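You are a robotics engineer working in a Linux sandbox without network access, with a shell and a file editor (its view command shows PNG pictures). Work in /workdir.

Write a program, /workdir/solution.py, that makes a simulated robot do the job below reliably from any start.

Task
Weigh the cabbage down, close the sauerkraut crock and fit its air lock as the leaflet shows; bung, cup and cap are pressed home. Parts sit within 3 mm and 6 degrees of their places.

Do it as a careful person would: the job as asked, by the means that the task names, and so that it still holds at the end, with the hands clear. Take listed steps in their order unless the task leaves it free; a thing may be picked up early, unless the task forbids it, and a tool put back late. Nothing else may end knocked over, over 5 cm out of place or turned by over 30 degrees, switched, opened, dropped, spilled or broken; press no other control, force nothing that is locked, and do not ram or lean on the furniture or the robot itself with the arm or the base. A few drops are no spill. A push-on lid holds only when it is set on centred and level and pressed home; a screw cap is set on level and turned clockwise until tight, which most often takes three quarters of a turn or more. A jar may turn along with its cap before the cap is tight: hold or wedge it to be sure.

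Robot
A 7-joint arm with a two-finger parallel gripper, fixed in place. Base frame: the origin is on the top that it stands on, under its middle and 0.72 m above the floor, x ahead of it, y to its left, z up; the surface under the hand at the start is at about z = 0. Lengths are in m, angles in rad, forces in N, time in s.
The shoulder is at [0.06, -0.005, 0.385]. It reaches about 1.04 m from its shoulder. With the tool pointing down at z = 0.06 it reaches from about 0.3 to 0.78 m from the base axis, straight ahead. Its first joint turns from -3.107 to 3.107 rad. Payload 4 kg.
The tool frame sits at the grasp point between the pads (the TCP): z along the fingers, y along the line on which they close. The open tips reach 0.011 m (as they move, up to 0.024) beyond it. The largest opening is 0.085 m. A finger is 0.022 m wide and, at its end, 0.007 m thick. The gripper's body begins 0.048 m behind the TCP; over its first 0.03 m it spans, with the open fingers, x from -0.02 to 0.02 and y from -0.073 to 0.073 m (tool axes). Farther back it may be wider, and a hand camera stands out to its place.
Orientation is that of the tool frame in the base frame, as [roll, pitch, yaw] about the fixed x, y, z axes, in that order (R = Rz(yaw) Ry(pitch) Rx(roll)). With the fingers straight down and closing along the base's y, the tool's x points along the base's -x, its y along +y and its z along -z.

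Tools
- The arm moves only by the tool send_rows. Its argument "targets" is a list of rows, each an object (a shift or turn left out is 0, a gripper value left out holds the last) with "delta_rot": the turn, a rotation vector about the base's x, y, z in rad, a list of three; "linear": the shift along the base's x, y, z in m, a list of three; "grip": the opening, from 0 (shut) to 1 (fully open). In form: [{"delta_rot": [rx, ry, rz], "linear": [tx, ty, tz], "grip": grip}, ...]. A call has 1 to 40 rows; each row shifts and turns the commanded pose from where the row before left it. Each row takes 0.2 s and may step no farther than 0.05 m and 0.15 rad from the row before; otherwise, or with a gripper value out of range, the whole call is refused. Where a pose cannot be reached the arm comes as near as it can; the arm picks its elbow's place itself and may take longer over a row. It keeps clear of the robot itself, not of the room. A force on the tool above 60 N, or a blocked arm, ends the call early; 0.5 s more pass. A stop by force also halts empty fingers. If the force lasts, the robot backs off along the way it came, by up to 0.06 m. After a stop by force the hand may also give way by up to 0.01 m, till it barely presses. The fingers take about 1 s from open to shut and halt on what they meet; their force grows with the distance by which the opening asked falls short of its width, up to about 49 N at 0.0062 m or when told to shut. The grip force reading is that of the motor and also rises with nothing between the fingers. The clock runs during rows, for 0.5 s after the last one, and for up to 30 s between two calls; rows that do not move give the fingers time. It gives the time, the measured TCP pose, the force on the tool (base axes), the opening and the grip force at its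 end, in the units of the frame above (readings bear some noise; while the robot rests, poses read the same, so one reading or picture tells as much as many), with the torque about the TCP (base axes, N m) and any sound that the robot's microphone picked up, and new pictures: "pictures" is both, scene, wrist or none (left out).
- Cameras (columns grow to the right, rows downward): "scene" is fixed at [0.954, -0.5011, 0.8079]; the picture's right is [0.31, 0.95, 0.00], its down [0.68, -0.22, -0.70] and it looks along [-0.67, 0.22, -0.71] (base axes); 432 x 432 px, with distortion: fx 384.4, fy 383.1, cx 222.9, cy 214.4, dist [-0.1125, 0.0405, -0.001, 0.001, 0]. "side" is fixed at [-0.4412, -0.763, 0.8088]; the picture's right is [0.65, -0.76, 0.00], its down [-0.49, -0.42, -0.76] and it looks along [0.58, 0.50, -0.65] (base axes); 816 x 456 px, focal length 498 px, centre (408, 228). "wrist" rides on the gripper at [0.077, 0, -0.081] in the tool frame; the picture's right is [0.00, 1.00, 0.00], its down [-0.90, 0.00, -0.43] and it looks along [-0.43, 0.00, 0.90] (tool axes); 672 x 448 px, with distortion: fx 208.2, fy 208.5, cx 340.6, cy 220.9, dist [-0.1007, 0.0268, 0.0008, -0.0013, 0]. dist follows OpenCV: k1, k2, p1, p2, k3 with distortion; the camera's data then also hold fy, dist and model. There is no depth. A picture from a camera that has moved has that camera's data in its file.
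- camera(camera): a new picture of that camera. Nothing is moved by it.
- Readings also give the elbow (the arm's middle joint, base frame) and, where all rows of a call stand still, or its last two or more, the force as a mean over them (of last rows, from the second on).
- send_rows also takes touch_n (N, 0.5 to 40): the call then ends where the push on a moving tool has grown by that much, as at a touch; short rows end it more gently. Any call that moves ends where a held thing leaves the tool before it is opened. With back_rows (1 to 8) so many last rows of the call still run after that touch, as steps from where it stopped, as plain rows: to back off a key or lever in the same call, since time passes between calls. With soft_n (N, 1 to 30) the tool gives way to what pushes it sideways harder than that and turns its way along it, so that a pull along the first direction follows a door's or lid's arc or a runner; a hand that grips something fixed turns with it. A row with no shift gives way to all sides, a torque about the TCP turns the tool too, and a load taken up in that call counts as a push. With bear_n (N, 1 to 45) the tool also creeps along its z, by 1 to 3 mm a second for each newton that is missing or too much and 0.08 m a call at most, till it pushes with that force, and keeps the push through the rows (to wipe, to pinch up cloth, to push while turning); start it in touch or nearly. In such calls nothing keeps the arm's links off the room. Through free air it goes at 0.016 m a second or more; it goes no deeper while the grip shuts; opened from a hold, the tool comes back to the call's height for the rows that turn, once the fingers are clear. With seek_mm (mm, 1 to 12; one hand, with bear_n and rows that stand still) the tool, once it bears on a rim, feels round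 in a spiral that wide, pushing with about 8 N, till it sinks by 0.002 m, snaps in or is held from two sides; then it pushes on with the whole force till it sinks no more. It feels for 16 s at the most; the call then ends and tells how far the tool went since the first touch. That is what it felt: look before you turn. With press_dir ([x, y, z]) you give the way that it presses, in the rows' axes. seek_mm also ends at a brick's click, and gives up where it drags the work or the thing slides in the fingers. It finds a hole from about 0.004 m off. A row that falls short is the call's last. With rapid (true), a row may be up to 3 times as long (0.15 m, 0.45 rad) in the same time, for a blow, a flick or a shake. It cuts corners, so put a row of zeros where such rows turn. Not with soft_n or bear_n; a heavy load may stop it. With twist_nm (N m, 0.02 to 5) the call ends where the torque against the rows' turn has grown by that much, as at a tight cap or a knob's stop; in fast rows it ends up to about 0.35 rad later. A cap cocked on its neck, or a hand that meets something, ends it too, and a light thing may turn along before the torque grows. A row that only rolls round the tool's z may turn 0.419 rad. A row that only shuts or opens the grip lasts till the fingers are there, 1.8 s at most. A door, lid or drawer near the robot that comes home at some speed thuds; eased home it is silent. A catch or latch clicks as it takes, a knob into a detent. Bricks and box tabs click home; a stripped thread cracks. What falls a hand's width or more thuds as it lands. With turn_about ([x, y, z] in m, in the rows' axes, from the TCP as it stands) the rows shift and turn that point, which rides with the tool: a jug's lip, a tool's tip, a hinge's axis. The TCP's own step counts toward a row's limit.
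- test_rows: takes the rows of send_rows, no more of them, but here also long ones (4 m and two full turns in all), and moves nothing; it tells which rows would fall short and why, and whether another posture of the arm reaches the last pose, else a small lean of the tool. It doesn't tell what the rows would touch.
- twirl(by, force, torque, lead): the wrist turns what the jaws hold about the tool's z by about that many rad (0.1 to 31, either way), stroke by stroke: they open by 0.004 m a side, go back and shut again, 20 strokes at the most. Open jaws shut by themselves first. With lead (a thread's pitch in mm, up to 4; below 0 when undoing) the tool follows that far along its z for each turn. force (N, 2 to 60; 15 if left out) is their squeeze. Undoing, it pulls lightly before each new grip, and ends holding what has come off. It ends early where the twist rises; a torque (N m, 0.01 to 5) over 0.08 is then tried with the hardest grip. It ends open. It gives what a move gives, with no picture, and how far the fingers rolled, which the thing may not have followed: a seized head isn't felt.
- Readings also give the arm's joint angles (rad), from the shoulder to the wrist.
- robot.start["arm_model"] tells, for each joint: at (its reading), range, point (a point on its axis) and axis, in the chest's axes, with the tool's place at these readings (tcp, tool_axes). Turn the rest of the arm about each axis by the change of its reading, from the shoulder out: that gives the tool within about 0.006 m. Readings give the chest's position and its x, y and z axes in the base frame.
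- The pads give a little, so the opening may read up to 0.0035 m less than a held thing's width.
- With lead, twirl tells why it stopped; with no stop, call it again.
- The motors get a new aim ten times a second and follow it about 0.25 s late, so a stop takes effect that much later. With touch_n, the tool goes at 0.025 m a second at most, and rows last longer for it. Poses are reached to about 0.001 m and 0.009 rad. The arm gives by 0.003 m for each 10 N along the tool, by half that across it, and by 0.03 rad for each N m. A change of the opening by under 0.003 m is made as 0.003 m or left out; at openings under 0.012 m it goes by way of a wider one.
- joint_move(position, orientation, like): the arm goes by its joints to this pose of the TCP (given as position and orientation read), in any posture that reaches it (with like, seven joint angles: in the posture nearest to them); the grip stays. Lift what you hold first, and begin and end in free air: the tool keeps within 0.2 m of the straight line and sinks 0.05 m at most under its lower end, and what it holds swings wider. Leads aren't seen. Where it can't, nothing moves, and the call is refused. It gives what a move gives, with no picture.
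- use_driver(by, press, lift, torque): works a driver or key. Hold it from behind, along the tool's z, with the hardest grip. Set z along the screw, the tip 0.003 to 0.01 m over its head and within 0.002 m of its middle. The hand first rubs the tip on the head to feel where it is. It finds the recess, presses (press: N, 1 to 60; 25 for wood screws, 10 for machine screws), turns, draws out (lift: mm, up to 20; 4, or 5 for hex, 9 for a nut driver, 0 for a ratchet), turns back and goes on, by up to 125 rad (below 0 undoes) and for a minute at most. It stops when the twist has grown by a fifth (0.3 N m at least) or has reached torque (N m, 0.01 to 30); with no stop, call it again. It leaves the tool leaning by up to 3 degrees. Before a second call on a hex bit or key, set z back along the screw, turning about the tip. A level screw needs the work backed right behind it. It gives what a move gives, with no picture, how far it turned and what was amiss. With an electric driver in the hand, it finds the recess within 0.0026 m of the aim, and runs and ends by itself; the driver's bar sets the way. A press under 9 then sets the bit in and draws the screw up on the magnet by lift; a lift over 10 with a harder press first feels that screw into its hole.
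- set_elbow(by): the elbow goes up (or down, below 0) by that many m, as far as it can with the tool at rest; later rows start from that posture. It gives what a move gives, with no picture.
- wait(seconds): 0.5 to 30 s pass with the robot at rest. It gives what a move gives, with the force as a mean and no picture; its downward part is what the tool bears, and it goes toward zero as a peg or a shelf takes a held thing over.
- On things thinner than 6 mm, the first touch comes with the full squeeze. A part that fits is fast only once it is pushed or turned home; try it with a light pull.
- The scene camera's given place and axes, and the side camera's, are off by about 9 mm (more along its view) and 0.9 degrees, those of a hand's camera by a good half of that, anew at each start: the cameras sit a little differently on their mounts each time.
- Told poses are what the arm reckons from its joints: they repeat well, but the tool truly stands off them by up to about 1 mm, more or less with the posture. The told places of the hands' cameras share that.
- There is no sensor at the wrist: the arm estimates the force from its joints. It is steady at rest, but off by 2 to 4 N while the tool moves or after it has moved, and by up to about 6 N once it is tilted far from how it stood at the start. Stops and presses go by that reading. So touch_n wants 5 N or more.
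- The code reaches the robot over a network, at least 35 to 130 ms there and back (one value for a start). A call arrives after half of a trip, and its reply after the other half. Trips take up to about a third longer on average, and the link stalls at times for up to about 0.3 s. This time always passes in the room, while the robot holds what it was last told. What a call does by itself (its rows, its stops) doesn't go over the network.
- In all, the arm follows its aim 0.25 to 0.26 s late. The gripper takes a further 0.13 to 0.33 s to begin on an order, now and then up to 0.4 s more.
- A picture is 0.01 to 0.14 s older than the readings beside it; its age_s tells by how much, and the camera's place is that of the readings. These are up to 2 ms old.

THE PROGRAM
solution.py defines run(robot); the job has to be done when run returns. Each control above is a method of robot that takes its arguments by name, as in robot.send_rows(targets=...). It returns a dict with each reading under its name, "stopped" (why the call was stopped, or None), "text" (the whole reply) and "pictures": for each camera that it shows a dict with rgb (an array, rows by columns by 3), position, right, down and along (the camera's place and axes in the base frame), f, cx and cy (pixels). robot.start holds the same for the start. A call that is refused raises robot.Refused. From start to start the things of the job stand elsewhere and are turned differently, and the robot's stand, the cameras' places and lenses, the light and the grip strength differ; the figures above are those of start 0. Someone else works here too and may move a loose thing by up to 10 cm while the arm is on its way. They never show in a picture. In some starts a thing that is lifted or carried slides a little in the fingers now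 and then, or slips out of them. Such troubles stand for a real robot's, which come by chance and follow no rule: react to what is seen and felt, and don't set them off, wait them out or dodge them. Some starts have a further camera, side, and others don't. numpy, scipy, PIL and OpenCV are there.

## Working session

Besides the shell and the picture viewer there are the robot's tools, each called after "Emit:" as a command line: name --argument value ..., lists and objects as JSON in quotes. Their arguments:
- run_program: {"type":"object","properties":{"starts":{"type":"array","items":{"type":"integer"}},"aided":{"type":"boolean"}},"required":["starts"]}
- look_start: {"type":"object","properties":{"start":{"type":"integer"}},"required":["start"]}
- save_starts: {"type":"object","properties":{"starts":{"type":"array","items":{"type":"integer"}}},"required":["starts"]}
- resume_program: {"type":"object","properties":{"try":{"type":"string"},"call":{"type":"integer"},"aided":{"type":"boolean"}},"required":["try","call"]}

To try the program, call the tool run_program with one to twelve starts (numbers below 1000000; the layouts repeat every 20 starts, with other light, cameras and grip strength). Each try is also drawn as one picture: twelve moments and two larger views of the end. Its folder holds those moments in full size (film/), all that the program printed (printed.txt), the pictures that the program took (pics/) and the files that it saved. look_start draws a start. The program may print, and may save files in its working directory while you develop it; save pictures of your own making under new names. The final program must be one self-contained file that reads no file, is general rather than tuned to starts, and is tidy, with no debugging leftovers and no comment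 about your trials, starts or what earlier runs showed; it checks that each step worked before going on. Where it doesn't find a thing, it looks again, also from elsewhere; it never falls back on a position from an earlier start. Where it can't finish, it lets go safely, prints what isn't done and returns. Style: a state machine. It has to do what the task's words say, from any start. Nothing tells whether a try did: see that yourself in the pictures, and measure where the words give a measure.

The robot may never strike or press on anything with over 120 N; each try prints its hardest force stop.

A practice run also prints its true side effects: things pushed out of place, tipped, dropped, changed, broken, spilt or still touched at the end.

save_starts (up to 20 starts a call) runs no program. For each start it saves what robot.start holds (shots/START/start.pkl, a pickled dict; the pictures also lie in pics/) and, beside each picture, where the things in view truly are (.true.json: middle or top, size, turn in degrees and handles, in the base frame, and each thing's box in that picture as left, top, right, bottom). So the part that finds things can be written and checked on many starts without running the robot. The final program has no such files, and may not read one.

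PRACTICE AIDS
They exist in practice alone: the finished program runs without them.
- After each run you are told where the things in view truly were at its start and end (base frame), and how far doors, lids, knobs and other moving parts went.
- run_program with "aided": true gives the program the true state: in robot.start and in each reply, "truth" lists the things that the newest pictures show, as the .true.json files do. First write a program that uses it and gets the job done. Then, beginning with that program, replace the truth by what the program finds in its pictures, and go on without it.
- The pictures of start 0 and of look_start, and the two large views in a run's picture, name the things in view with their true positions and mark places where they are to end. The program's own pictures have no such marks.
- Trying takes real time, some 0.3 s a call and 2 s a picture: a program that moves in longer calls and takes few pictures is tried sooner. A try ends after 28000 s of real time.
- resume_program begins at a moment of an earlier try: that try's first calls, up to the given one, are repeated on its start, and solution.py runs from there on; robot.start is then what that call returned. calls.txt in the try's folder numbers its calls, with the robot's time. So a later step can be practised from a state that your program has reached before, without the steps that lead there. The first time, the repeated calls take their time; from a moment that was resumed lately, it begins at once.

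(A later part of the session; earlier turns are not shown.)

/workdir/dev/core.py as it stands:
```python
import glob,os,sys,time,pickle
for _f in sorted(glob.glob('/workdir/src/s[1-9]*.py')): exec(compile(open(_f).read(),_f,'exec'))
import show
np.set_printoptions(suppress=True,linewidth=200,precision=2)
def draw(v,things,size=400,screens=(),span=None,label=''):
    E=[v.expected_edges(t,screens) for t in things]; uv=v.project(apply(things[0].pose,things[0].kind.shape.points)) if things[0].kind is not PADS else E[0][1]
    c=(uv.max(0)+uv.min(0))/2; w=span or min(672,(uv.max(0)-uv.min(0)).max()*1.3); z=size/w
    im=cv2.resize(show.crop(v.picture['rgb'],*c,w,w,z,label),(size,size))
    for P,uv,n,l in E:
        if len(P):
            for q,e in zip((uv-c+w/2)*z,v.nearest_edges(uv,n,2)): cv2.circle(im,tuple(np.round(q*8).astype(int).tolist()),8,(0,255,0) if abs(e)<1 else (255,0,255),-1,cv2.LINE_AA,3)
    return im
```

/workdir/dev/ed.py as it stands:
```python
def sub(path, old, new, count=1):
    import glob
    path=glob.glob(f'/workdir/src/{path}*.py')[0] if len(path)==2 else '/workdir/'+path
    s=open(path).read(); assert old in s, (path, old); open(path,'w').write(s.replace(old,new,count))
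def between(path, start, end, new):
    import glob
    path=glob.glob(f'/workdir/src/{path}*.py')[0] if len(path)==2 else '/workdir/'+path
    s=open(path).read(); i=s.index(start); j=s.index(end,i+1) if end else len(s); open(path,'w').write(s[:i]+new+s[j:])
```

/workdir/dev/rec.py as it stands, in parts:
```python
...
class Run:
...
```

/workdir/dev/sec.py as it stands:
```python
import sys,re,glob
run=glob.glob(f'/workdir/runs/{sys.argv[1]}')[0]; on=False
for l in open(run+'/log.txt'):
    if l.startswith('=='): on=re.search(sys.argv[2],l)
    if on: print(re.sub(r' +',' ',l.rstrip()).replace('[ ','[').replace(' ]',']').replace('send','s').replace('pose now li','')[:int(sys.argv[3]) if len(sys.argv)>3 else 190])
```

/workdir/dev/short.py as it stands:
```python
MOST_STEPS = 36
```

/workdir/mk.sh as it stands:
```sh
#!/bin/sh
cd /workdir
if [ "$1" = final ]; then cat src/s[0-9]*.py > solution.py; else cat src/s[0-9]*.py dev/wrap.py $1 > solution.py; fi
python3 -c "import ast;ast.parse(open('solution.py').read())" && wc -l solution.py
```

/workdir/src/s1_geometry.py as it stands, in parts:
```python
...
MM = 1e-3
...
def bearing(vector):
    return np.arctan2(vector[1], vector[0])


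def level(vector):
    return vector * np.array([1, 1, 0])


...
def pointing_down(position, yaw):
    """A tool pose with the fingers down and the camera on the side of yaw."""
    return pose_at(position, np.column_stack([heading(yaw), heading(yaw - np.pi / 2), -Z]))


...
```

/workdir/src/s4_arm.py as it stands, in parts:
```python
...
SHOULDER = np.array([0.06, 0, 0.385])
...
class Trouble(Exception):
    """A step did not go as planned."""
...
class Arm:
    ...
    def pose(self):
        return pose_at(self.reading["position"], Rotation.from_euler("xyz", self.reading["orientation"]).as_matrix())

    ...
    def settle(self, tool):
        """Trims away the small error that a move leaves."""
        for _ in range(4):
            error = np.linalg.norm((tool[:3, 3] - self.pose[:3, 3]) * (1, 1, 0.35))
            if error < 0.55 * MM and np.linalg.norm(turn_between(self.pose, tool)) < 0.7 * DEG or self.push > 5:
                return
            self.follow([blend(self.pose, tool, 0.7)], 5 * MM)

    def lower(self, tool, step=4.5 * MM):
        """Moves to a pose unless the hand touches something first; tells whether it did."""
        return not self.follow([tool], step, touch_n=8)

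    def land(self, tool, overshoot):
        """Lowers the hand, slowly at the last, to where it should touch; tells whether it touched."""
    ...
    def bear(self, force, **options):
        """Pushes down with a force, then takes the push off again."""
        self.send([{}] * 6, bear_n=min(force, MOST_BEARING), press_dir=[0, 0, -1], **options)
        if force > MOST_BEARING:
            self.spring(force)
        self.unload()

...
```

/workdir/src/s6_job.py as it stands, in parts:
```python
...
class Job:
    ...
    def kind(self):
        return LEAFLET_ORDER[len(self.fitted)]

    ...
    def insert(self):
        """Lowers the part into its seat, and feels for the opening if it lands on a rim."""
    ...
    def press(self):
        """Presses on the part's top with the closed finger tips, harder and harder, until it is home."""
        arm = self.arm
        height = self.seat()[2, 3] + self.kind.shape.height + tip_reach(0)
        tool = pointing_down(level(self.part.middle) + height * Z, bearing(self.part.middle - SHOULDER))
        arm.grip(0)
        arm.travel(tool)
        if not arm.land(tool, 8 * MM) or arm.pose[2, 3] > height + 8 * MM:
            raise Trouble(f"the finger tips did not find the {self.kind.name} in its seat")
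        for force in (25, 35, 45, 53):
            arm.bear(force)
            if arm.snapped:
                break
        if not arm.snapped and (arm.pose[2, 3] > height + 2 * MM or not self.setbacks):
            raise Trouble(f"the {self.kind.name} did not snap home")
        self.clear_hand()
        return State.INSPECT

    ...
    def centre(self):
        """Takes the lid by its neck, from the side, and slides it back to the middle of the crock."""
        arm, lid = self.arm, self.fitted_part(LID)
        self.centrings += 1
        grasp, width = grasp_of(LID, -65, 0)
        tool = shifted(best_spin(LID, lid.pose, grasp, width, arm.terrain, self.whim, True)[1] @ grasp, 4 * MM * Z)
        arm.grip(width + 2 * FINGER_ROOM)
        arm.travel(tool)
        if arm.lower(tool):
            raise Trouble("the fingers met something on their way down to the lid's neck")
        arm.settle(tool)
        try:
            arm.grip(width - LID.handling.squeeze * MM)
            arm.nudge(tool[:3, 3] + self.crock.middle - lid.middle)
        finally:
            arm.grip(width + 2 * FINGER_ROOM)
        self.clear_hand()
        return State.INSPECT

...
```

Emit:
run_program --starts '[2,8,12,13]' --aided true

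```text
start 2: the program ran to its end; ended at 763 s after 371 calls; force stops 0; side effects: none; picture: runs/010_start2/film.png
truly, at the start (base frame, m): sauerkraut crock middle [0.149, -0.236, 0.09], turned 1.0 degrees; pressing disc middle [0.18, -0.43, 0.035], turned 144.0 degrees; half weight middle [0.009, -0.454, 0.031], turned 97.0 degrees; half weight middle [-0.206, -0.414, 0.031], turned 163.0 degrees; rubber gasket middle [0.355, -0.293, 0.017], turned 1.0 degrees; crock lid middle [-0.197, -0.285, 0.036], turned 1.0 degrees; air lock bell middle [0.603, -0.362, 0.012], turned 92.0 degrees; rubber bung middle [0.391, -0.424, 0.025], turned 6.0 degrees; air lock cup middle [0.312, -0.16, 0.03], turned 16.0 degrees; air lock cap middle [0.513, -0.409, 0.022], turned 147.0 degrees; crock board middle [0.15, -0.311, 0.017], turned 1.0 degrees
truly, at the end (base frame, m): sauerkraut crock middle [0.149, -0.236, 0.09], turned 1.0 degrees; pressing disc middle [0.15, -0.236, 0.133], turned 144.0 degrees; half weight middle [0.15, -0.207, 0.137], turned 1.0 degrees; half weight middle [0.15, -0.266, 0.137], turned -179.0 degrees; rubber gasket middle [0.15, -0.236, 0.167], turned -25.0 degrees; crock lid middle [0.149, -0.236, 0.187], turned 61.0 degrees; air lock bell middle [0.15, -0.236, 0.252], turned -8.0 degrees; rubber bung middle [0.149, -0.236, 0.21], turned -24.0 degrees; air lock cup middle [0.149, -0.236, 0.235], turned 120.0 degrees; air lock cap middle [0.149, -0.236, 0.266], turned 118.0 degrees; crock board middle [0.15, -0.311, 0.017], turned 1.0 degrees
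truly, parts that move: microwave timer dial turns from 0 (shut) to 300 (open) degrees: 0 at the start, 0 to 0 on the way, 0 at the end; microwave power dial turns from 0 (shut) to 180 (open) degrees: 180 at the start, 180 to 180 on the way, 180 at the end; radio tuning knob turns from 0 (shut) to 270 (open) degrees: 0 at the start, 0 to 0 on the way, 0 at the end; radio volume knob turns from 0 (shut) to 270 (open) degrees: 0 at the start, 0 to 0 on the way, 0 at the end
carry: the air lock bell slipped out of the fingers
The crock is closed and its air lock is fitted.

start 8: the program ran to its end; ended at 649 s after 312 calls; force stops 0; side effects: none; picture: runs/010_start8/film.png
truly, at the start (base frame, m): sauerkraut crock middle [0.155, -0.213, 0.09], turned 0.0 degrees; pressing disc middle [0.151, -0.397, 0.035], turned 116.0 degrees; half weight middle [0.002, -0.324, 0.031], turned 94.0 degrees; half weight middle [-0.223, -0.407, 0.031], turned 2.0 degrees; rubber gasket middle [0.36, -0.272, 0.017], turned 0.0 degrees; crock lid middle [-0.192, -0.259, 0.036], turned 0.0 degrees; air lock bell middle [0.568, -0.282, 0.03], turned -34.0 degrees; rubber bung middle [0.381, -0.419, 0.025], turned -146.0 degrees; air lock cup middle [0.66, -0.363, 0.018], turned -2.0 degrees; air lock cap middle [0.347, -0.147, 0.022], turned 175.0 degrees; crock board middle [0.155, -0.288, 0.017], turned 0.0 degrees
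truly, at the end (base frame, m): sauerkraut crock middle [0.155, -0.213, 0.09], turned 0.0 degrees; pressing disc middle [0.155, -0.213, 0.133], turned -6.0 degrees; half weight middle [0.155, -0.183, 0.137], turned 0.0 degrees; half weight middle [0.155, -0.241, 0.137], turned -180.0 degrees; rubber gasket middle [0.155, -0.213, 0.167], turned -29.0 degrees; crock lid middle [0.155, -0.213, 0.187], turned 76.0 degrees; air lock bell middle [0.155, -0.212, 0.252], turned -65.0 degrees; rubber bung middle [0.155, -0.213, 0.21], turned -145.0 degrees; air lock cup middle [0.155, -0.213, 0.235], turned 171.0 degrees; air lock cap middle [0.155, -0.213, 0.266], turned 146.0 degrees; crock board middle [0.155, -0.288, 0.017], turned 0.0 degrees
truly, parts that move: microwave power dial turns from 0 (shut) to 180 (open) degrees: 180 at the start, 180 to 180 on the way, 180 at the end; microwave timer dial turns from 0 (shut) to 300 (open) degrees: 0 at the start, 0 to 0 on the way, 0 at the end; radio volume knob turns from 0 (shut) to 270 (open) degrees: 0 at the start, 0 to 0 on the way, 0 at the end; radio tuning knob turns from 0 (shut) to 270 (open) degrees: 0 at the start, 0 to 0 on the way, 0 at the end
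grasp: the pressing disc is no longer between the fingers
The crock is closed and its air lock is fitted.

start 12: the program ran to its end; ended at 863 s after 418 calls; force stops 0; side effects: none; picture: runs/010_start12/film.png
truly, at the start (base frame, m): sauerkraut crock middle [0.167, -0.22, 0.09], turned -1.0 degrees; pressing disc middle [-0.019, -0.271, 0.035], turned -1.0 degrees; half weight middle [-0.001, -0.452, 0.031], turned 124.0 degrees; half weight middle [-0.238, -0.412, 0.031], turned 153.0 degrees; rubber gasket middle [0.371, -0.283, 0.017], turned -1.0 degrees; crock lid middle [-0.18, -0.259, 0.036], turned -1.0 degrees; air lock bell middle [0.572, -0.432, 0.03], turned 16.0 degrees; rubber bung middle [0.155, -0.385, 0.025], turned 17.0 degrees; air lock cup middle [0.363, -0.179, 0.03], turned 103.0 degrees; air lock cap middle [0.559, -0.309, 0.022], turned 69.0 degrees; crock board middle [0.166, -0.295, 0.017], turned -1.0 degrees
truly, at the end (base frame, m): sauerkraut crock middle [0.167, -0.22, 0.09], turned -1.0 degrees; pressing disc middle [0.167, -0.22, 0.133], turned 44.0 degrees; half weight middle [0.167, -0.19, 0.137], turned -1.0 degrees; half weight middle [0.166, -0.249, 0.137], turned 179.0 degrees; rubber gasket middle [0.167, -0.219, 0.167], turned -17.0 degrees; crock lid middle [0.167, -0.22, 0.187], turned 73.0 degrees; air lock bell middle [0.168, -0.221, 0.252], turned -2.0 degrees; rubber bung middle [0.167, -0.22, 0.21], turned 31.0 degrees; air lock cup middle [0.167, -0.22, 0.235], turned -76.0 degrees; air lock cap middle [0.168, -0.22, 0.268], turned 39.0 degrees; crock board middle [0.166, -0.295, 0.017], turned -1.0 degrees
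truly, parts that move: microwave power dial turns from 0 (shut) to 180 (open) degrees: 180 at the start, 180 to 180 on the way, 180 at the end; microwave timer dial turns from 0 (shut) to 300 (open) degrees: 0 at the start, 0 to 0 on the way, 0 at the end; radio volume knob turns from 0 (shut) to 270 (open) degrees: 0 at the start, 0 to 0 on the way, 0 at the end; radio tuning knob turns from 0 (shut) to 270 (open) degrees: 0 at the start, 0 to 0 on the way, 0 at the end
The crock is closed and its air lock is fitted.

start 13: the program ran to its end; ended at 626 s after 311 calls; force stops 0; side effects: none; picture: runs/010_start13/film.png
truly, at the start (base frame, m): sauerkraut crock middle [0.137, -0.226, 0.09], turned 1.0 degrees; pressing disc middle [0.158, -0.419, 0.035], turned -107.0 degrees; half weight middle [0.005, -0.452, 0.031], turned 139.0 degrees; half weight middle [-0.148, -0.434, 0.031], turned 27.0 degrees; rubber gasket middle [0.353, -0.255, 0.017], turned -20.0 degrees; crock lid middle [-0.21, -0.276, 0.036], turned 1.0 degrees; air lock bell middle [0.533, -0.441, 0.03], turned 27.0 degrees; rubber bung middle [-0.029, -0.301, 0.025], turned 159.0 degrees; air lock cup middle [0.366, -0.444, 0.03], turned -56.0 degrees; air lock cap middle [0.56, -0.269, 0.022], turned -64.0 degrees; crock leaflet middle [0.48, 0.073, 0.133], turned -13.0 degrees
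truly, at the end (base frame, m): sauerkraut crock middle [0.137, -0.226, 0.09], turned 1.0 degrees; pressing disc middle [0.137, -0.226, 0.133], turned -107.0 degrees; half weight middle [0.138, -0.255, 0.137], turned -178.0 degrees; half weight middle [0.136, -0.199, 0.137], turned 1.0 degrees; rubber gasket middle [0.137, -0.226, 0.167], turned -78.0 degrees; crock lid middle [0.137, -0.226, 0.187], turned 47.0 degrees; air lock bell middle [0.137, -0.226, 0.252], turned 0.0 degrees; rubber bung middle [0.137, -0.226, 0.21], turned -171.0 degrees; air lock cup middle [0.137, -0.226, 0.235], turned 120.0 degrees; air lock cap middle [0.137, -0.226, 0.266], turned -109.0 degrees; crock board middle [0.138, -0.301, 0.017], turned 1.0 degrees
truly, parts that move: microwave timer dial turns from 0 (shut) to 300 (open) degrees: 0 at the start, 0 to 0 on the way, 0 at the end; microwave power dial turns from 0 (shut) to 180 (open) degrees: 180 at the start, 180 to 180 on the way, 180 at the end; radio volume knob turns from 0 (shut) to 270 (open) degrees: 0 at the start, 0 to 0 on the way, 0 at the end
The crock is closed and its air lock is fitted.
```

```bash
cd /workdir; python3 dev/sec.py 010_start12 '(CARRY|INSERT|PRESS|INSPECT|CENTRE).*(cap)' 200 | grep -v pictures | head -60; grep -h -B0 "heard" runs/0{08,09,10}*/log.txt | sed "s/.*'heard': //" | sort | uniq -c; cd dev; python3 - <<'E'
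from rec import *
R=Run('010_start12')
for n,c in enumerate(R.calls):
    if isinstance(c[2],dict) and c[2]['pictures'] and n>350: print(n,[(t['name'][-4:],t['centre'],t['tilt'],t['foot_top_z']) for t in c[2]['truth'] if t['name'].split()[-1] in ('cap','cup')])
E
```

```text
== CARRY air lock cap
 #372 t779 s3 [0. 0. 60.] -> [558.9 -309.2 98.] F[1.6 1.1 1.7] g40.3/22 q[-0.5 1. 0.1 1.3 -0.2 0.9 0.1]
 #373 t784 s19 [-390.4 89.2 219.] -> [170. -220.6 317.4] F[2.5 0.5 1.1] g40.3/23 q[-0.6 -0. 0.5 2.2 0. 1. 0.]
 inhand cap [170. -220.3 301.1] T0.3 y-60.7 s0.87 e209 ERR [-0. -0.3 0.1] T0 y38.0 | moved [0. 0. 0.] [0. 0. 0.] | plan [-0. -0.3 0.1] T0 y38.0
 -> INSERT cpu 0.2
== INSERT air lock cap
 #375 t786 s4 [-1.5 0.6 -17.1] {'touch_n': 8} -> [167.8 -220. 300.3] F[2.4 1.3 2.3] g40.3/23
 #376 t787 s3 [0.5 0.1 -13.1] {'touch_n': 8} -> [168.5 -219.7 286.2] F[1.5 2.4 3.] g40.3/22
 #377 t789 s6 [-0.2 -0.2 -10.] {'touch_n': 8} -> [168.7 -220.1 284.] F[1.9 2. 3.3] g40.3/22 row 5: TOUCH pos {'stopped in row 5': 'the force on the tool changed by as much as was asked; the commanded 
 #378 t790 s6 [0. 0. 0.] {'bear_n': 14} -> [168.7 -220.8 283.4] F[0.3 2.5 15.6] g40.3/23
 #379 t791 s1 [0. 0. 3.8] -> [168.5 -220.5 283.7] F[2. 1.8 5.1] g40.3/23
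 #380 t793 s3 [0. 0. 0.] {'grip': 55.0} -> [169.2 -219.8 282.8] F[1.7 1.1 2.6] g55.7/0
 #381 t794 s2 [0. 0. 34.1] -> [169. -219.9 317.4] F[2.5 2.4 0.7] g55.7/0
 #382 t796 s3 [0. 0. 0.] {'grip': 85.0} -> [168.9 -220. 316.5] F[2.5 2.9 0.9] g85.1/0
 -> PRESS cpu 0.1
== PRESS air lock cap
 #383 t798 s3 [0. 0. 0.] {'grip': 0.0} -> [168.9 -219.9 316.4] F[2.6 2.8 1.] g0.0/33
 #384 t800 s5 [-0.3 -0.5 4.6] -> [168.1 -220.7 321.7] F[2.4 1.7 1.4] g0.0/33
 #385 t801 s4 [0.5 0.3 -17.3] {'touch_n': 8} -> [168.9 -219.8 304.2] F[2.1 1.5 3.8] g0.0/33
 #386 t802 s1 [-0.2 -0.4 0.2] -> [168.7 -219.9 304.3] F[2.3 1.6 3.6] g0.0/33
 #387 t804 s7 [-0.1 -0.5 -12.9] {'touch_n': 8} -> [169. -221.6 301.5] F[1.8 2. 3.9] g0.0/37 row 5: TOUCH pos {'heard': 'snap', 'stopped in row 5': 'the force on the tool changed by as much as was aske
 #388 t806 s6 [0. 0. 0.] {'bear_n': 25} -> [169.2 -221.7 301.] F[-0.8 3.7 23.7] g0.0/37
 #389 t806 s1 [0. 0. 6.1] -> [169.3 -221.9 301.3] F[1.4 2.5 10.1] g0.0/37
 #390 t807 s1 [0. 0. 2.3] -> [168.4 -221. 301.4] F[2.6 1.6 3.7] g0.0/37
 #391 t808 s1 [0. 0. 19.6] -> [168. -220.6 321.3] F[2.1 0.7 0.3] g0.0/33
 #392 t810 s3 [0. 0. 0.] {'grip': 85.0} -> [168.4 -220.4 320.9] F[1.4 0.6 1.5] g85.1/0
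 -> INSPECT cpu 0.0
== INSPECT air lock cap
 #393 t813 s12 [-0.9 0.9 -3.4] -> [167.9 -220.1 317.7] F[2.5 0.7 1.7] g85.1/0
 #395 t819 s21 [-0.4 0.6 -0.2] -> [168. -220. 317.2] F[1.8 0. 1.8] g85.1/0
 inspected cap [168.4 -219.7 266.] T0.0 y179.2 s0.00 e0 ERR [0.4 0.3 -2.] T0 y39.0
 base crock [167.5 -219.6 89.5] T0.0 y-0.8 s0.86 e5275 ERR [0.5 0.4 -0.5] T0 y-1.0 | lid [168.4 -219.7 187.] T0.0 y178.8 s0.00 e0 ERR [0.4 0.3 0.] T0 y73.0
 -> CENTRE cpu 0.7
== CENTRE air lock cap
 #397 t822 s3 [0. 0. 0.] {'grip': 67.0} -> [167.7 -219.8 317.1] F[1.8 0.2 1.6] g67.2/0
 #398 t825 s13 [9. -0.1 -0.1] -> [177.1 -220.1 317.3] F[0.3 1.4 1.5] g67.2/0
 #399 t826 s1 [0. 0. 15.2] -> [176.9 -219.6 332.6] F[0.7 0.4 -0.1] g67.2/0
 #400 t828 join0 [0. 0. 0.] -> [177.3 -219.9 332.6] F[0.6 1.7 0.1] g67.2/0 q[-0.2 0.4 0.6 1.9 0.3 1.4 -2.5]
 #401 t829 join0 [0. 0. 0.] -> [176.7 -219.5 332.2] F[-0.4 1.7 2.5] g67.2/0 q[-0. 0.8 0.8 1.8 0.2 1.6 -2.4]
 #402 t835 s28 [-0. -0.4 -122.3] {'touch_n': 8} -> [176.5 -219.9 208.9] F[0.6 2. 3.5] g67.2/0 q[-0.1 1.1 0.7 1.8 0.1 1.3 -2.5]
 #403 t837 s3 [0. 0. 0.] {'grip': 30.0} -> [176.6 -220. 208.8] F[0.7 2.1 3.4] g37.8/46
 #404 t839 s5 [-0.8 0.2 4.] -> [175.5 -219.3 212.] F[1.4 2.5 -2.2] g37.8/46
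 #405 t840 s1 [0.2 -0.4 0.6] -> [176.5 -220.3 212.5] F[0.6 2.6 -2.2] g37.8/46
 #406 t840 s1 [-0.5 0.3 0.2] -> [175.4 -219.5 212.8] F[1.2 2.3 -2.] g37.8/46
 #407 t842 s6 [0.4 -0.3 -10.] {'touch_n': 8} -> [176.2 -220.1 209.] F[1.4 2.2 1.8] g37.8/46 row 6: TOUCH pos {'stopped in row 6': 'the force on the tool changed by as much as was asked; the commanded 
 #408 t844 s3 [0. 0. 0.] {'grip': 67.0} -> [176.2 -220.1 208.9] F[1.2 2.4 2.7] g67.2/0
 #409 t846 s5 [0. 0. 105.7] -> [175.8 -220. 314.9] F[2.1 1.4 0.6] g67.2/0 q[-0. 0.8 0.8 1.8 0.2 1.5 -2.4]
 #410 t847 s3 [0. 0. 0.] {'grip': 85.0} -> [175.7 -220. 314.6] F[1.9 1. 0.7] g85.1/0
 -> INSPECT cpu 0.1
== INSPECT air lock cap
 #411 t848 s1 [0. 0. 15.] -> [176.3 -220.1 329.8] F[0.6 1.1 0.5] g85.1/0
 #412 t850 join0 [0. 0. 0.] -> [175.1 -220. 329.7] F[2. 1.4 0.6] g85.1/0 q[-0.3 0.4 0.4 1.9 0.3 1.4 -2.6]
 #413 t852 join0 [0. 0. 0.] -> [175.3 -219.8 330.] F[2. 1.6 0.6] g85.1/0 q[-0.8 0.1 0. 2. 0.3 1.2 -2.5]
 #414 t855 s13 [-7.8 0.2 -14.] -> [167.7 -219.6 314.8] F[2.3 0.8 1.7] g85.1/0
 #416 t861 s21 [-0.2 0.1 1.1] -> [167.6 -219.8 316.4] F[1.8 1.6 1.8] g85.1/0
 inspected cap [167.4 -219.8 266.2] T0.0 y179.0 s0.00 e0 ERR [-0.6 0.2 -1.8] T0 y39.0
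 base crock [167.5 -219.5 89.5] T0.0 y-1.0 s0.86 e5275 ERR [0.5 0.5 -0.5] T0 y-1.0 | lid [167.4 -219.8 187.2] T0.0 y178.8 s0.00 e0 ERR [0.4 0.2 0.2] T0 y73.0
 -> LEAVE cpu 0.7
      3 'snap', 'stopped in row 5': 'the force on the tool changed by as much as was asked; the commanded pose now li'}
     27 'snap'}
     29 --
360 [(' cup', [0.168, -0.22, 0.235], 0, [0.203, 0.267]), (' cap', [0.559, -0.309, 0.022], 0, [0.012, 0.032])]
362 [(' cup', [0.168, -0.22, 0.235], 0, [0.203, 0.267]), (' cap', [0.559, -0.309, 0.022], 0, [0.012, 0.032])]
364 [(' cup', [0.168, -0.22, 0.235], 0, [0.203, 0.267]), (' cap', [0.559, -0.309, 0.022], 0, [0.012, 0.032])]
366 [(' cup', [0.168, -0.22, 0.235], 0, [0.203, 0.267]), (' cap', [0.559, -0.309, 0.022], 0, [0.012, 0.032])]
370 [(' cup', [0.168, -0.22, 0.235], 0, [0.203, 0.267]), (' cap', [0.559, -0.309, 0.022], 0, [0.012, 0.032])]
374 [(' cup', [0.168, -0.22, 0.235], 0, [0.203, 0.267]), (' cap', [0.17, -0.22, 0.301], 0, [0.291, 0.311])]
394 [(' cup', [0.168, -0.22, 0.235], 0, [0.203, 0.267]), (' cap', [0.168, -0.22, 0.268], 0, [0.258, 0.278])]
396 [(' cup', [0.168, -0.22, 0.235], 0, [0.203, 0.267]), (' cap', [0.168, -0.22, 0.268], 0, [0.258, 0.278])]
415 [(' cup', [0.167, -0.22, 0.235], 0, [0.203, 0.267]), (' cap', [0.168, -0.22, 0.268], 0, [0.258, 0.278])]
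417 [(' cup', [0.167, -0.22, 0.235], 0, [0.203, 0.267]), (' cap', [0.168, -0.22, 0.268], 0, [0.258, 0.278])]
```

```bash
cd /workdir; for f in runs/0{08,09,10}*/log.txt; do awk -v f=$f '/^==/{s=$2" "$NF; h=""} /TOUCH|bear_n/{z=$0; sub(/.*-> \[/,"",z); sub(/\].*/,"",z); n=split(z,a," "); b=""; if(match($0,/bear_n.: [0-9]+/)) b=substr($0,RSTART+9,RLENGTH-9)"N:"; h=h" "b a[n] (index($0,"heard")?"*":"")} /^ -> /{if(s ~ /(INSERT|PRESS) (bung|cup|cap)/) printf "%s%s%s", (s=="INSERT bung"?"\n" substr(f,10,7):""), (s~/INSERT/?" | "substr(s,8):" P"), h}' $f; done; cd dev; python3 - <<'E'
from rec import *
R=Run('010_start12'); print(); print(R.calls[387][2]['text'][-400:])
E
```

```text
start1/ | bung 247.1 10N:237.7 237.8 14N:237.5 P 248.2 25N:247.9 35N:247.1* | cup 241.2 14N:240.9 P 292.6 25N:291.2* | cap 283.8 14N:283.5 P 301.4 25N:300.*
start11 | bung 247.1 10N:237.6 237.8 14N:237.5 P 248.4 25N:247.1* | cup | cup 259.7 10N:242.7 242.7 14N:242.2 P 292.6 25N:291.2* | cap 284. 14N:283.6 P 301.4 25N:299.8*
start17 | bung 237.5 14N:236.9 P 248.4 25N:247.1* | cup 241.2 14N:241. P 292.8 25N:292. 35N:291.1* | cap 284.6 14N:283.3*
start19 | bung 238.1 14N:238. P 248.2 25N:247.9 35N:247.2* | cup 241.8 14N:241.3 P 291.5* 25N:291.4 | cap 285.3 14N:284.9 P 301.5 25N:299.7*
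start10 | bung 237.7 14N:237.4 P 248.2 25N:246.8* | cup 241.3 14N:241. P 292.2 25N:291.6 35N:290.9* | cap 284.2 14N:284. P 301.2 25N:299.6*
start5/ | bung 236.7 14N:236.4 P 248.2 25N:246.8* | cup 257.1 14N:244.7 P 292.5 25N:292.2 35N:291.* | cap 285. 14N:284.7 P 301.4 25N:299.8*
start12 | bung 236.9 14N:236.7 P 248.5 25N:248.2 35N:248.1 45N:246.9* | cup 242.6 14N:242.3 P 292.6 25N:291.1* | cap 284. 14N:283.4 P 301.5* 25N:301.
start13 | bung 237.7 14N:237.4 P 248.3 25N:246.8* | cup 241.2 14N:240.9 P 292.3 25N:290.9* | cap 282.4 14N:281.9 P 301.3 25N:299.7*
start2/ | bung 237.2 14N:237. P 248.4 25N:248. 35N:247.3* | cup 241.8 14N:241.4 P 291.3* 25N:291.1 | cap 284.7 14N:283.5*
start8/ | bung 237. 14N:236.7 P 248.3 25N:248. 35N:247.* | cup 241.6 14N:241.4 P 292.4 25N:291.5 35N:291.1* | cap 283.9 14N:282.8*
3, -0.014, 0.466, 2.25, 0.007, 0.904, 0.009]
elbow: [0.0539, -0.003, 0.8062]
joints allow a turn about the tool's z of: [2.967, -2.967]
chest position: [-0.0001, -0.0, 0.3847]
chest axes: [[1.0, 0.0, 0.0], [0.0, 1.0, 0.0], [0.0, 0.0, 1.0]]
heard: snap
stopped in row 5: the force on the tool changed by as much as was asked; the commanded pose now lies on the row's line, as far along as the tool got
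```

```bash
cd /workdir && cat > /tmp/e.py <<'E'
import sys; sys.path.insert(0,'/workdir/dev')
from ed import *
between('s6','        if not arm.land(tool, 8 * MM) or','        if not arm.snapped and (arm','''        arm.lower(tool)
        arm.settle(tool)
        for force in (25, 35, 45, 53):
            if not -4 * MM < arm.pose[2, 3] - height < 8 * MM:
                raise Trouble(f"the finger tips did not find the {self.kind.name} in its seat")
            arm.bear(force)
            if arm.snapped:
                break
''')
sub('s6','''        tool = pointing_down(level(self.part.middle) + height * Z, bearing(self.part.middle - SHOULDER))''','''        tool = pointing_down(level(self.part.middle) + (height + 4 * MM) * Z, bearing(self.part.middle - SHOULDER))''')
sub('s6','''        arm.lower(tool)
        arm.settle(tool)
''','''        if not arm.lower(tool):
            arm.settle(tool)
''')
E
python3 /tmp/e.py && ./mk.sh dev/short.py; python3 dev/sec.py 010_start2 '(CARRY|LOCATE).*(bell)' 170 | grep -E 'left the|located|inhand|=='
```

```text
1762 solution.py
== LOCATE air lock bell
 located bell [603.1 -362. 12.1] T89.1 y84.4 s0.90 e451 ERR [0.1 0. 0.1] T88 y92.0
== CARRY air lock bell
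 inhand bell [400.9 -319.3 84.8] T90.2 y131.9 s0.83 e122 ERR [0.9 0.7 -0.2] T89 y3.0 | moved [0. 0. 0.] [0. 0. 0.] | plan [0.9 0.7 -0.2] T89 y3.0
== LOCATE air lock bell
 located bell [400.2 -319.8 24.] T89.8 y1.0 s0.92 e468 ERR [0.2 0.2 0.] T88 y5.0
== CARRY air lock bell
 #276 t566 join0 [0. 0. 0.] -> [400.7 -340.9 124.9] F[-1.9 -1.5 -2.] g21.6/0 q[-0.9 0.9 0. 1.4 -0.2 1.1 -0.5] ing left the tool; the commanded pose is now the measured on
== LOCATE air lock bell
== LOCATE air lock bell
 located bell [419.8 -353.4 24.3] T88.7 y15.8 s0.88 e448 ERR [-0.2 -0.4 0.3] T88 y16.0
== CARRY air lock bell
 inhand bell [380.2 -340.3 115.2] T0.1 y45.1 s0.80 e83 ERR [0.2 -0.3 0.2] T1 y-22.0 | moved [0. 0. 0.] [0. 0. 0.] | plan [0.2 -0.3 0.2] T1 y-22.0
== LOCATE air lock bell
 located bell [380.4 -339.9 29.9] T0.0 y-0.0 s0.87 e300 ERR [0.4 0.1 -0.1] T0 y-22.0
== CARRY air lock bell
 inhand bell [149.2 -236.9 303.9] T0.2 y-44.1 s0.78 e110 ERR [0.2 0.1 -0.1] T0 y-6.0 | moved [0. 0. 0.] [0. 0. 0.] | plan [0.2 0.1 -0.1] T0 y-6.0
```

Emit:
run_program --starts '[6,14,15,16,18,22,42,23]' --aided true

```text
start 6: the program ran to its end; ended at 631 s after 316 calls; force stops 0; side effects: none; picture: runs/011_start6/film.png
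truly, at the start (base frame, m): sauerkraut crock middle [0.155, -0.224, 0.09], turned 0.0 degrees; pressing disc middle [-0.03, -0.278, 0.035], turned 0.0 degrees; half weight middle [0.022, -0.415, 0.031], turned -23.0 degrees; half weight middle [-0.192, -0.432, 0.031], turned 149.0 degrees; rubber gasket middle [0.384, -0.277, 0.017], turned -77.0 degrees; crock lid middle [-0.192, -0.267, 0.036], turned 0.0 degrees; air lock bell middle [0.191, -0.34, 0.03], turned -127.0 degrees; rubber bung middle [0.139, -0.433, 0.025], turned 113.0 degrees; air lock cup middle [0.538, -0.411, 0.03], turned 87.0 degrees; air lock cap middle [0.318, -0.436, 0.022], turned 77.0 degrees; crock board middle [0.154, -0.299, 0.017], turned 0.0 degrees
truly, at the end (base frame, m): sauerkraut crock middle [0.155, -0.224, 0.09], turned 0.0 degrees; pressing disc middle [0.155, -0.223, 0.133], turned 45.0 degrees; half weight middle [0.154, -0.194, 0.137], turned 0.0 degrees; half weight middle [0.155, -0.252, 0.137], turned -180.0 degrees; rubber gasket middle [0.154, -0.224, 0.167], turned -93.0 degrees; crock lid middle [0.154, -0.223, 0.187], turned 75.0 degrees; air lock bell middle [0.153, -0.223, 0.252], turned -79.0 degrees; rubber bung middle [0.154, -0.223, 0.21], turned 129.0 degrees; air lock cup middle [0.154, -0.223, 0.235], turned -77.0 degrees; air lock cap middle [0.154, -0.223, 0.266], turned 78.0 degrees; crock board middle [0.154, -0.299, 0.017], turned 0.0 degrees
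truly, parts that move: microwave power dial turns from 0 (shut) to 180 (open) degrees: 180 at the start, 180 to 180 on the way, 180 at the end; microwave timer dial turns from 0 (shut) to 300 (open) degrees: 0 at the start, 0 to 0 on the way, 0 at the end; radio volume knob turns from 0 (shut) to 270 (open) degrees: 0 at the start, 0 to 0 on the way, 0 at the end; radio tuning knob turns from 0 (shut) to 270 (open) degrees: 0 at the start, 0 to 0 on the way, 0 at the end
The crock is closed and its air lock is fitted.

start 14: the program ran to its end; ended at 620 s after 319 calls; force stops 0; side effects: none; picture: runs/011_start14/film.png
truly, at the start (base frame, m): sauerkraut crock middle [0.175, -0.226, 0.09], turned 1.0 degrees; pressing disc middle [-0.009, -0.285, 0.035], turned 1.0 degrees; half weight middle [0.044, -0.444, 0.031], turned 117.0 degrees; half weight middle [-0.19, -0.43, 0.031], turned 41.0 degrees; rubber gasket middle [0.363, -0.205, 0.017], turned -174.0 degrees; crock lid middle [-0.171, -0.278, 0.036], turned 1.0 degrees; air lock bell middle [0.137, -0.421, 0.03], turned -5.0 degrees; rubber bung middle [0.357, -0.444, 0.025], turned 134.0 degrees; air lock cup middle [0.239, -0.417, 0.03], turned 95.0 degrees; air lock cap middle [0.481, -0.356, 0.022], turned -20.0 degrees; crock board middle [0.177, -0.301, 0.017], turned 1.0 degrees
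truly, at the end (base frame, m): sauerkraut crock middle [0.175, -0.226, 0.09], turned 1.0 degrees; pressing disc middle [0.175, -0.224, 0.133], turned 46.0 degrees; half weight middle [0.176, -0.253, 0.137], turned -179.0 degrees; half weight middle [0.175, -0.196, 0.137], turned 1.0 degrees; rubber gasket middle [0.176, -0.226, 0.167], turned 114.0 degrees; crock lid middle [0.175, -0.226, 0.187], turned 77.0 degrees; air lock bell middle [0.176, -0.227, 0.252], turned 13.0 degrees; rubber bung middle [0.175, -0.226, 0.21], turned 144.0 degrees; air lock cup middle [0.175, -0.226, 0.235], turned -73.0 degrees; air lock cap middle [0.175, -0.226, 0.266], turned -33.0 degrees; crock board middle [0.177, -0.301, 0.017], turned 1.0 degrees
truly, parts that move: microwave timer dial turns from 0 (shut) to 300 (open) degrees: 0 at the start, 0 to 0 on the way, 0 at the end; microwave power dial turns from 0 (shut) to 180 (open) degrees: 180 at the start, 180 to 180 on the way, 180 at the end; radio volume knob turns from 0 (shut) to 270 (open) degrees: 0 at the start, 0 to 0 on the way, 0 at the end
The crock is closed and its air lock is fitted.

start 15: the program ran to its end; ended at 652 s after 322 calls; force stops 0; side effects: none; picture: runs/011_start15/film.png
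truly, at the start (base frame, m): sauerkraut crock middle [0.141, -0.232, 0.09], turned 1.0 degrees; pressing disc middle [-0.043, -0.29, 0.035], turned 1.0 degrees; half weight middle [0.039, -0.44, 0.031], turned 151.0 degrees; half weight middle [-0.152, -0.45, 0.031], turned -7.0 degrees; rubber gasket middle [0.331, -0.172, 0.017], turned -93.0 degrees; crock lid middle [-0.205, -0.283, 0.036], turned 1.0 degrees; air lock bell middle [0.444, -0.275, 0.03], turned 12.0 degrees; rubber bung middle [0.553, -0.282, 0.025], turned -93.0 degrees; air lock cup middle [0.203, -0.415, 0.03], turned 116.0 degrees; air lock cap middle [0.142, -0.397, 0.022], turned 92.0 degrees; crock board middle [0.142, -0.307, 0.017], turned 1.0 degrees
truly, at the end (base frame, m): sauerkraut crock middle [0.141, -0.232, 0.09], turned 1.0 degrees; pressing disc middle [0.141, -0.232, 0.133], turned 31.0 degrees; half weight middle [0.141, -0.204, 0.137], turned 1.0 degrees; half weight middle [0.142, -0.261, 0.137], turned -179.0 degrees; rubber gasket middle [0.141, -0.232, 0.167], turned -30.0 degrees; crock lid middle [0.141, -0.232, 0.187], turned 61.0 degrees; air lock bell middle [0.141, -0.232, 0.252], turned -28.0 degrees; rubber bung middle [0.141, -0.232, 0.21], turned -142.0 degrees; air lock cup middle [0.141, -0.232, 0.235], turned 7.0 degrees; air lock cap middle [0.141, -0.232, 0.266], turned 97.0 degrees; crock board middle [0.143, -0.307, 0.017], turned 1.0 degrees
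truly, parts that move: microwave power dial turns from 0 (shut) to 180 (open) degrees: 180 at the start, 180 to 180 on the way, 180 at the end; microwave timer dial turns from 0 (shut) to 300 (open) degrees: 0 at the start, 0 to 0 on the way, 0 at the end; radio tuning knob turns from 0 (shut) to 270 (open) degrees: 0 at the start, 0 to 0 on the way, 0 at the end
insert: the gasket did not meet its seat
carry: the gasket slipped out of the fingers
The crock is closed and its air lock is fitted.

start 16: the program ran to its end; ended at 611 s after 299 calls; force stops 0; side effects: none; picture: runs/011_start16/film.png
truly, at the start (base frame, m): sauerkraut crock middle [0.141, -0.218, 0.09], turned -1.0 degrees; pressing disc middle [-0.045, -0.269, 0.035], turned -1.0 degrees; half weight middle [0.024, -0.413, 0.031], turned 42.0 degrees; half weight middle [-0.232, -0.41, 0.031], turned -15.0 degrees; rubber gasket middle [0.361, -0.245, 0.017], turned -149.0 degrees; crock lid middle [-0.207, -0.255, 0.036], turned -1.0 degrees; air lock bell middle [0.403, -0.385, 0.03], turned -105.0 degrees; rubber bung middle [0.236, -0.415, 0.025], turned 3.0 degrees; air lock cup middle [0.435, -0.458, 0.03], turned 98.0 degrees; air lock cap middle [0.562, -0.378, 0.022], turned -42.0 degrees; crock board middle [0.139, -0.293, 0.017], turned -1.0 degrees
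truly, at the end (base frame, m): sauerkraut crock middle [0.141, -0.218, 0.09], turned -1.0 degrees; pressing disc middle [0.141, -0.217, 0.133], turned 28.0 degrees; half weight middle [0.142, -0.188, 0.137], turned -1.0 degrees; half weight middle [0.141, -0.246, 0.137], turned 179.0 degrees; rubber gasket middle [0.142, -0.218, 0.167], turned -150.0 degrees; crock lid middle [0.142, -0.218, 0.187], turned 58.0 degrees; air lock bell middle [0.142, -0.217, 0.252], turned -134.0 degrees; rubber bung middle [0.142, -0.218, 0.21], turned -9.0 degrees; air lock cup middle [0.142, -0.218, 0.235], turned 118.0 degrees; air lock cap middle [0.142, -0.218, 0.266], turned -88.0 degrees; crock board middle [0.139, -0.293, 0.017], turned -1.0 degrees
truly, parts that move: microwave power dial turns from 0 (shut) to 180 (open) degrees: 180 at the start, 180 to 180 on the way, 180 at the end; microwave timer dial turns from 0 (shut) to 300 (open) degrees: 0 at the start, 0 to 0 on the way, 0 at the end; radio volume knob turns from 0 (shut) to 270 (open) degrees: 0 at the start, 0 to 0 on the way, 0 at the end; radio tuning knob turns from 0 (shut) to 270 (open) degrees: 0 at the start, 0 to 0 on the way, 0 at the end
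carry: the half weight slipped out of the fingers
The crock is closed and its air lock is fitted.

start 18: the program ran to its end; ended at 610 s after 301 calls; force stops 0; side effects: none; picture: runs/011_start18/film.png
truly, at the start (base frame, m): sauerkraut crock middle [0.144, -0.225, 0.09], turned 1.0 degrees; pressing disc middle [-0.024, -0.333, 0.035], turned -87.0 degrees; half weight middle [0.2, -0.394, 0.031], turned -108.0 degrees; half weight middle [-0.144, -0.445, 0.031], turned 9.0 degrees; rubber gasket middle [0.35, -0.281, 0.017], turned 1.0 degrees; crock lid middle [-0.202, -0.275, 0.036], turned 1.0 degrees; air lock bell middle [0.103, -0.394, 0.03], turned 59.0 degrees; rubber bung middle [0.311, -0.163, 0.025], turned -45.0 degrees; air lock cup middle [0.566, -0.303, 0.03], turned -23.0 degrees; air lock cap middle [0.53, -0.397, 0.022], turned 124.0 degrees; crock leaflet middle [0.419, 0.023, 0.133], turned 8.0 degrees
truly, at the end (base frame, m): sauerkraut crock middle [0.144, -0.225, 0.09], turned 1.0 degrees; pressing disc middle [0.144, -0.224, 0.133], turned 13.0 degrees; half weight middle [0.144, -0.195, 0.137], turned 1.0 degrees; half weight middle [0.145, -0.252, 0.137], turned -179.0 degrees; rubber gasket middle [0.144, -0.224, 0.167], turned -43.0 degrees; crock lid middle [0.144, -0.224, 0.187], turned 61.0 degrees; air lock bell middle [0.144, -0.224, 0.252], turned 77.0 degrees; rubber bung middle [0.144, -0.224, 0.21], turned -96.0 degrees; air lock cup middle [0.144, -0.224, 0.235], turned 121.0 degrees; air lock cap middle [0.144, -0.224, 0.266], turned 95.0 degrees; crock board middle [0.145, -0.3, 0.017], turned 1.0 degrees
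truly, parts that move: microwave power dial turns from 0 (shut) to 180 (open) degrees: 180 at the start, 180 to 180 on the way, 180 at the end; microwave timer dial turns from 0 (shut) to 300 (open) degrees: 0 at the start, 0 to 0 on the way, 0 at the end; radio volume knob turns from 0 (shut) to 270 (open) degrees: 0 at the start, 0 to 0 on the way, 0 at the end
grasp: the pressing disc is no longer between the fingers
The crock is closed and its air lock is fitted.

start 22: the program ran to its end; ended at 669 s after 329 calls; force stops 0; side effects: none; picture: runs/011_start22/film.png
truly, at the start (base frame, m): sauerkraut crock middle [0.149, -0.236, 0.09], turned 1.0 degrees; pressing disc middle [0.18, -0.43, 0.035], turned 144.0 degrees; half weight middle [0.009, -0.454, 0.031], turned 97.0 degrees; half weight middle [-0.206, -0.414, 0.031], turned 163.0 degrees; rubber gasket middle [0.355, -0.293, 0.017], turned 1.0 degrees; crock lid middle [-0.197, -0.285, 0.036], turned 1.0 degrees; air lock bell middle [0.603, -0.362, 0.012], turned 92.0 degrees; rubber bung middle [0.391, -0.424, 0.025], turned 6.0 degrees; air lock cup middle [0.312, -0.16, 0.03], turned 16.0 degrees; air lock cap middle [0.513, -0.409, 0.022], turned 147.0 degrees; crock leaflet middle [0.477, 0.06, 0.133], turned 4.0 degrees
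truly, at the end (base frame, m): sauerkraut crock middle [0.149, -0.236, 0.09], turned 1.0 degrees; pressing disc middle [0.15, -0.236, 0.133], turned 145.0 degrees; half weight middle [0.15, -0.207, 0.137], turned 1.0 degrees; half weight middle [0.15, -0.265, 0.137], turned -179.0 degrees; rubber gasket middle [0.15, -0.236, 0.167], turned -26.0 degrees; crock lid middle [0.149, -0.236, 0.187], turned 61.0 degrees; air lock bell middle [0.15, -0.236, 0.252], turned -155.0 degrees; rubber bung middle [0.149, -0.236, 0.21], turned -23.0 degrees; air lock cup middle [0.149, -0.236, 0.235], turned 121.0 degrees; air lock cap middle [0.149, -0.236, 0.266], turned 116.0 degrees; crock board middle [0.15, -0.311, 0.017], turned 1.0 degrees
truly, parts that move: microwave power dial turns from 0 (shut) to 180 (open) degrees: 180 at the start, 180 to 180 on the way, 180 at the end; microwave timer dial turns from 0 (shut) to 300 (open) degrees: 0 at the start, 0 to 0 on the way, 0 at the end; radio tuning knob turns from 0 (shut) to 270 (open) degrees: 0 at the start, 0 to 0 on the way, 0 at the end; radio volume knob turns from 0 (shut) to 270 (open) degrees: 0 at the start, 0 to 0 on the way, 0 at the end
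The crock is closed and its air lock is fitted.

start 42: the program ran to its end; ended at 687 s after 338 calls; force stops 0; side effects: none; picture: runs/011_start42/film.png
truly, at the start (base frame, m): sauerkraut crock middle [0.149, -0.236, 0.09], turned 1.0 degrees; pressing disc middle [0.18, -0.43, 0.035], turned 144.0 degrees; half weight middle [0.009, -0.454, 0.031], turned 97.0 degrees; half weight middle [-0.206, -0.414, 0.031], turned 163.0 degrees; rubber gasket middle [0.355, -0.293, 0.017], turned 1.0 degrees; crock lid middle [-0.197, -0.285, 0.036], turned 1.0 degrees; air lock bell middle [0.603, -0.362, 0.012], turned 92.0 degrees; rubber bung middle [0.391, -0.424, 0.025], turned 6.0 degrees; air lock cup middle [0.312, -0.16, 0.03], turned 16.0 degrees; air lock cap middle [0.513, -0.409, 0.022], turned 147.0 degrees; crock leaflet middle [0.477, 0.06, 0.133], turned 4.0 degrees
truly, at the end (base frame, m): sauerkraut crock middle [0.149, -0.236, 0.09], turned 1.0 degrees; pressing disc middle [0.149, -0.236, 0.133], turned 145.0 degrees; half weight middle [0.15, -0.207, 0.137], turned 1.0 degrees; half weight middle [0.15, -0.266, 0.137], turned -179.0 degrees; rubber gasket middle [0.149, -0.235, 0.167], turned -44.0 degrees; crock lid middle [0.149, -0.236, 0.187], turned 61.0 degrees; air lock bell middle [0.149, -0.235, 0.252], turned -38.0 degrees; rubber bung middle [0.149, -0.236, 0.21], turned -24.0 degrees; air lock cup middle [0.149, -0.236, 0.235], turned 122.0 degrees; air lock cap middle [0.149, -0.236, 0.266], turned 117.0 degrees; crock board middle [0.15, -0.311, 0.017], turned 1.0 degrees
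truly, parts that move: microwave power dial turns from 0 (shut) to 180 (open) degrees: 180 at the start, 180 to 180 on the way, 180 at the end; microwave timer dial turns from 0 (shut) to 300 (open) degrees: 0 at the start, 0 to 0 on the way, 0 at the end; radio tuning knob turns from 0 (shut) to 270 (open) degrees: 0 at the start, 0 to 0 on the way, 0 at the end; radio volume knob turns from 0 (shut) to 270 (open) degrees: 0 at the start, 0 to 0 on the way, 0 at the end
The crock is closed and its air lock is fitted.

start 23: the program ran to its end; ended at 806 s after 380 calls; force stops 0; side effects: none; picture: runs/011_start23/film.png
truly, at the start (base frame, m): sauerkraut crock middle [0.158, -0.217, 0.09], turned 0.0 degrees; pressing disc middle [0.01, -0.397, 0.035], turned 64.0 degrees; half weight middle [0.195, -0.432, 0.031], turned -76.0 degrees; half weight middle [-0.164, -0.447, 0.031], turned 10.0 degrees; rubber gasket middle [0.376, -0.223, 0.017], turned -67.0 degrees; crock lid middle [-0.189, -0.26, 0.036], turned 0.0 degrees; air lock bell middle [0.414, -0.361, 0.03], turned -115.0 degrees; rubber bung middle [0.341, -0.407, 0.025], turned -15.0 degrees; air lock cup middle [0.477, -0.434, 0.03], turned -33.0 degrees; air lock cap middle [0.529, -0.335, 0.022], turned -30.0 degrees; crock board middle [0.158, -0.292, 0.017], turned 0.0 degrees
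truly, at the end (base frame, m): sauerkraut crock middle [0.159, -0.218, 0.09], turned 0.0 degrees; pressing disc middle [0.158, -0.218, 0.133], turned 93.0 degrees; half weight middle [0.158, -0.246, 0.137], turned -180.0 degrees; half weight middle [0.16, -0.189, 0.137], turned 0.0 degrees; rubber gasket middle [0.158, -0.216, 0.167], turned -150.0 degrees; crock lid middle [0.157, -0.217, 0.187], turned 88.0 degrees; air lock bell middle [0.159, -0.217, 0.252], turned -119.0 degrees; rubber bung middle [0.157, -0.217, 0.21], turned 12.0 degrees; air lock cup middle [0.157, -0.217, 0.235], turned -63.0 degrees; air lock cap middle [0.157, -0.217, 0.266], turned -50.0 degrees; crock board middle [0.158, -0.292, 0.017], turned 0.0 degrees
truly, parts that move: microwave power dial turns from 0 (shut) to 180 (open) degrees: 180 at the start, 180 to 180 on the way, 180 at the end; microwave timer dial turns from 0 (shut) to 300 (open) degrees: 0 at the start, 0 to 0 on the way, 0 at the end; radio volume knob turns from 0 (shut) to 270 (open) degrees: 0 at the start, 0 to 0 on the way, 0 at the end; radio tuning knob turns from 0 (shut) to 270 (open) degrees: 0 at the start, 0 to 0 on the way, 0 at the end
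inspect: the gasket is off its place
insert: the gasket did not meet its seat
The crock is closed and its air lock is fitted.
```

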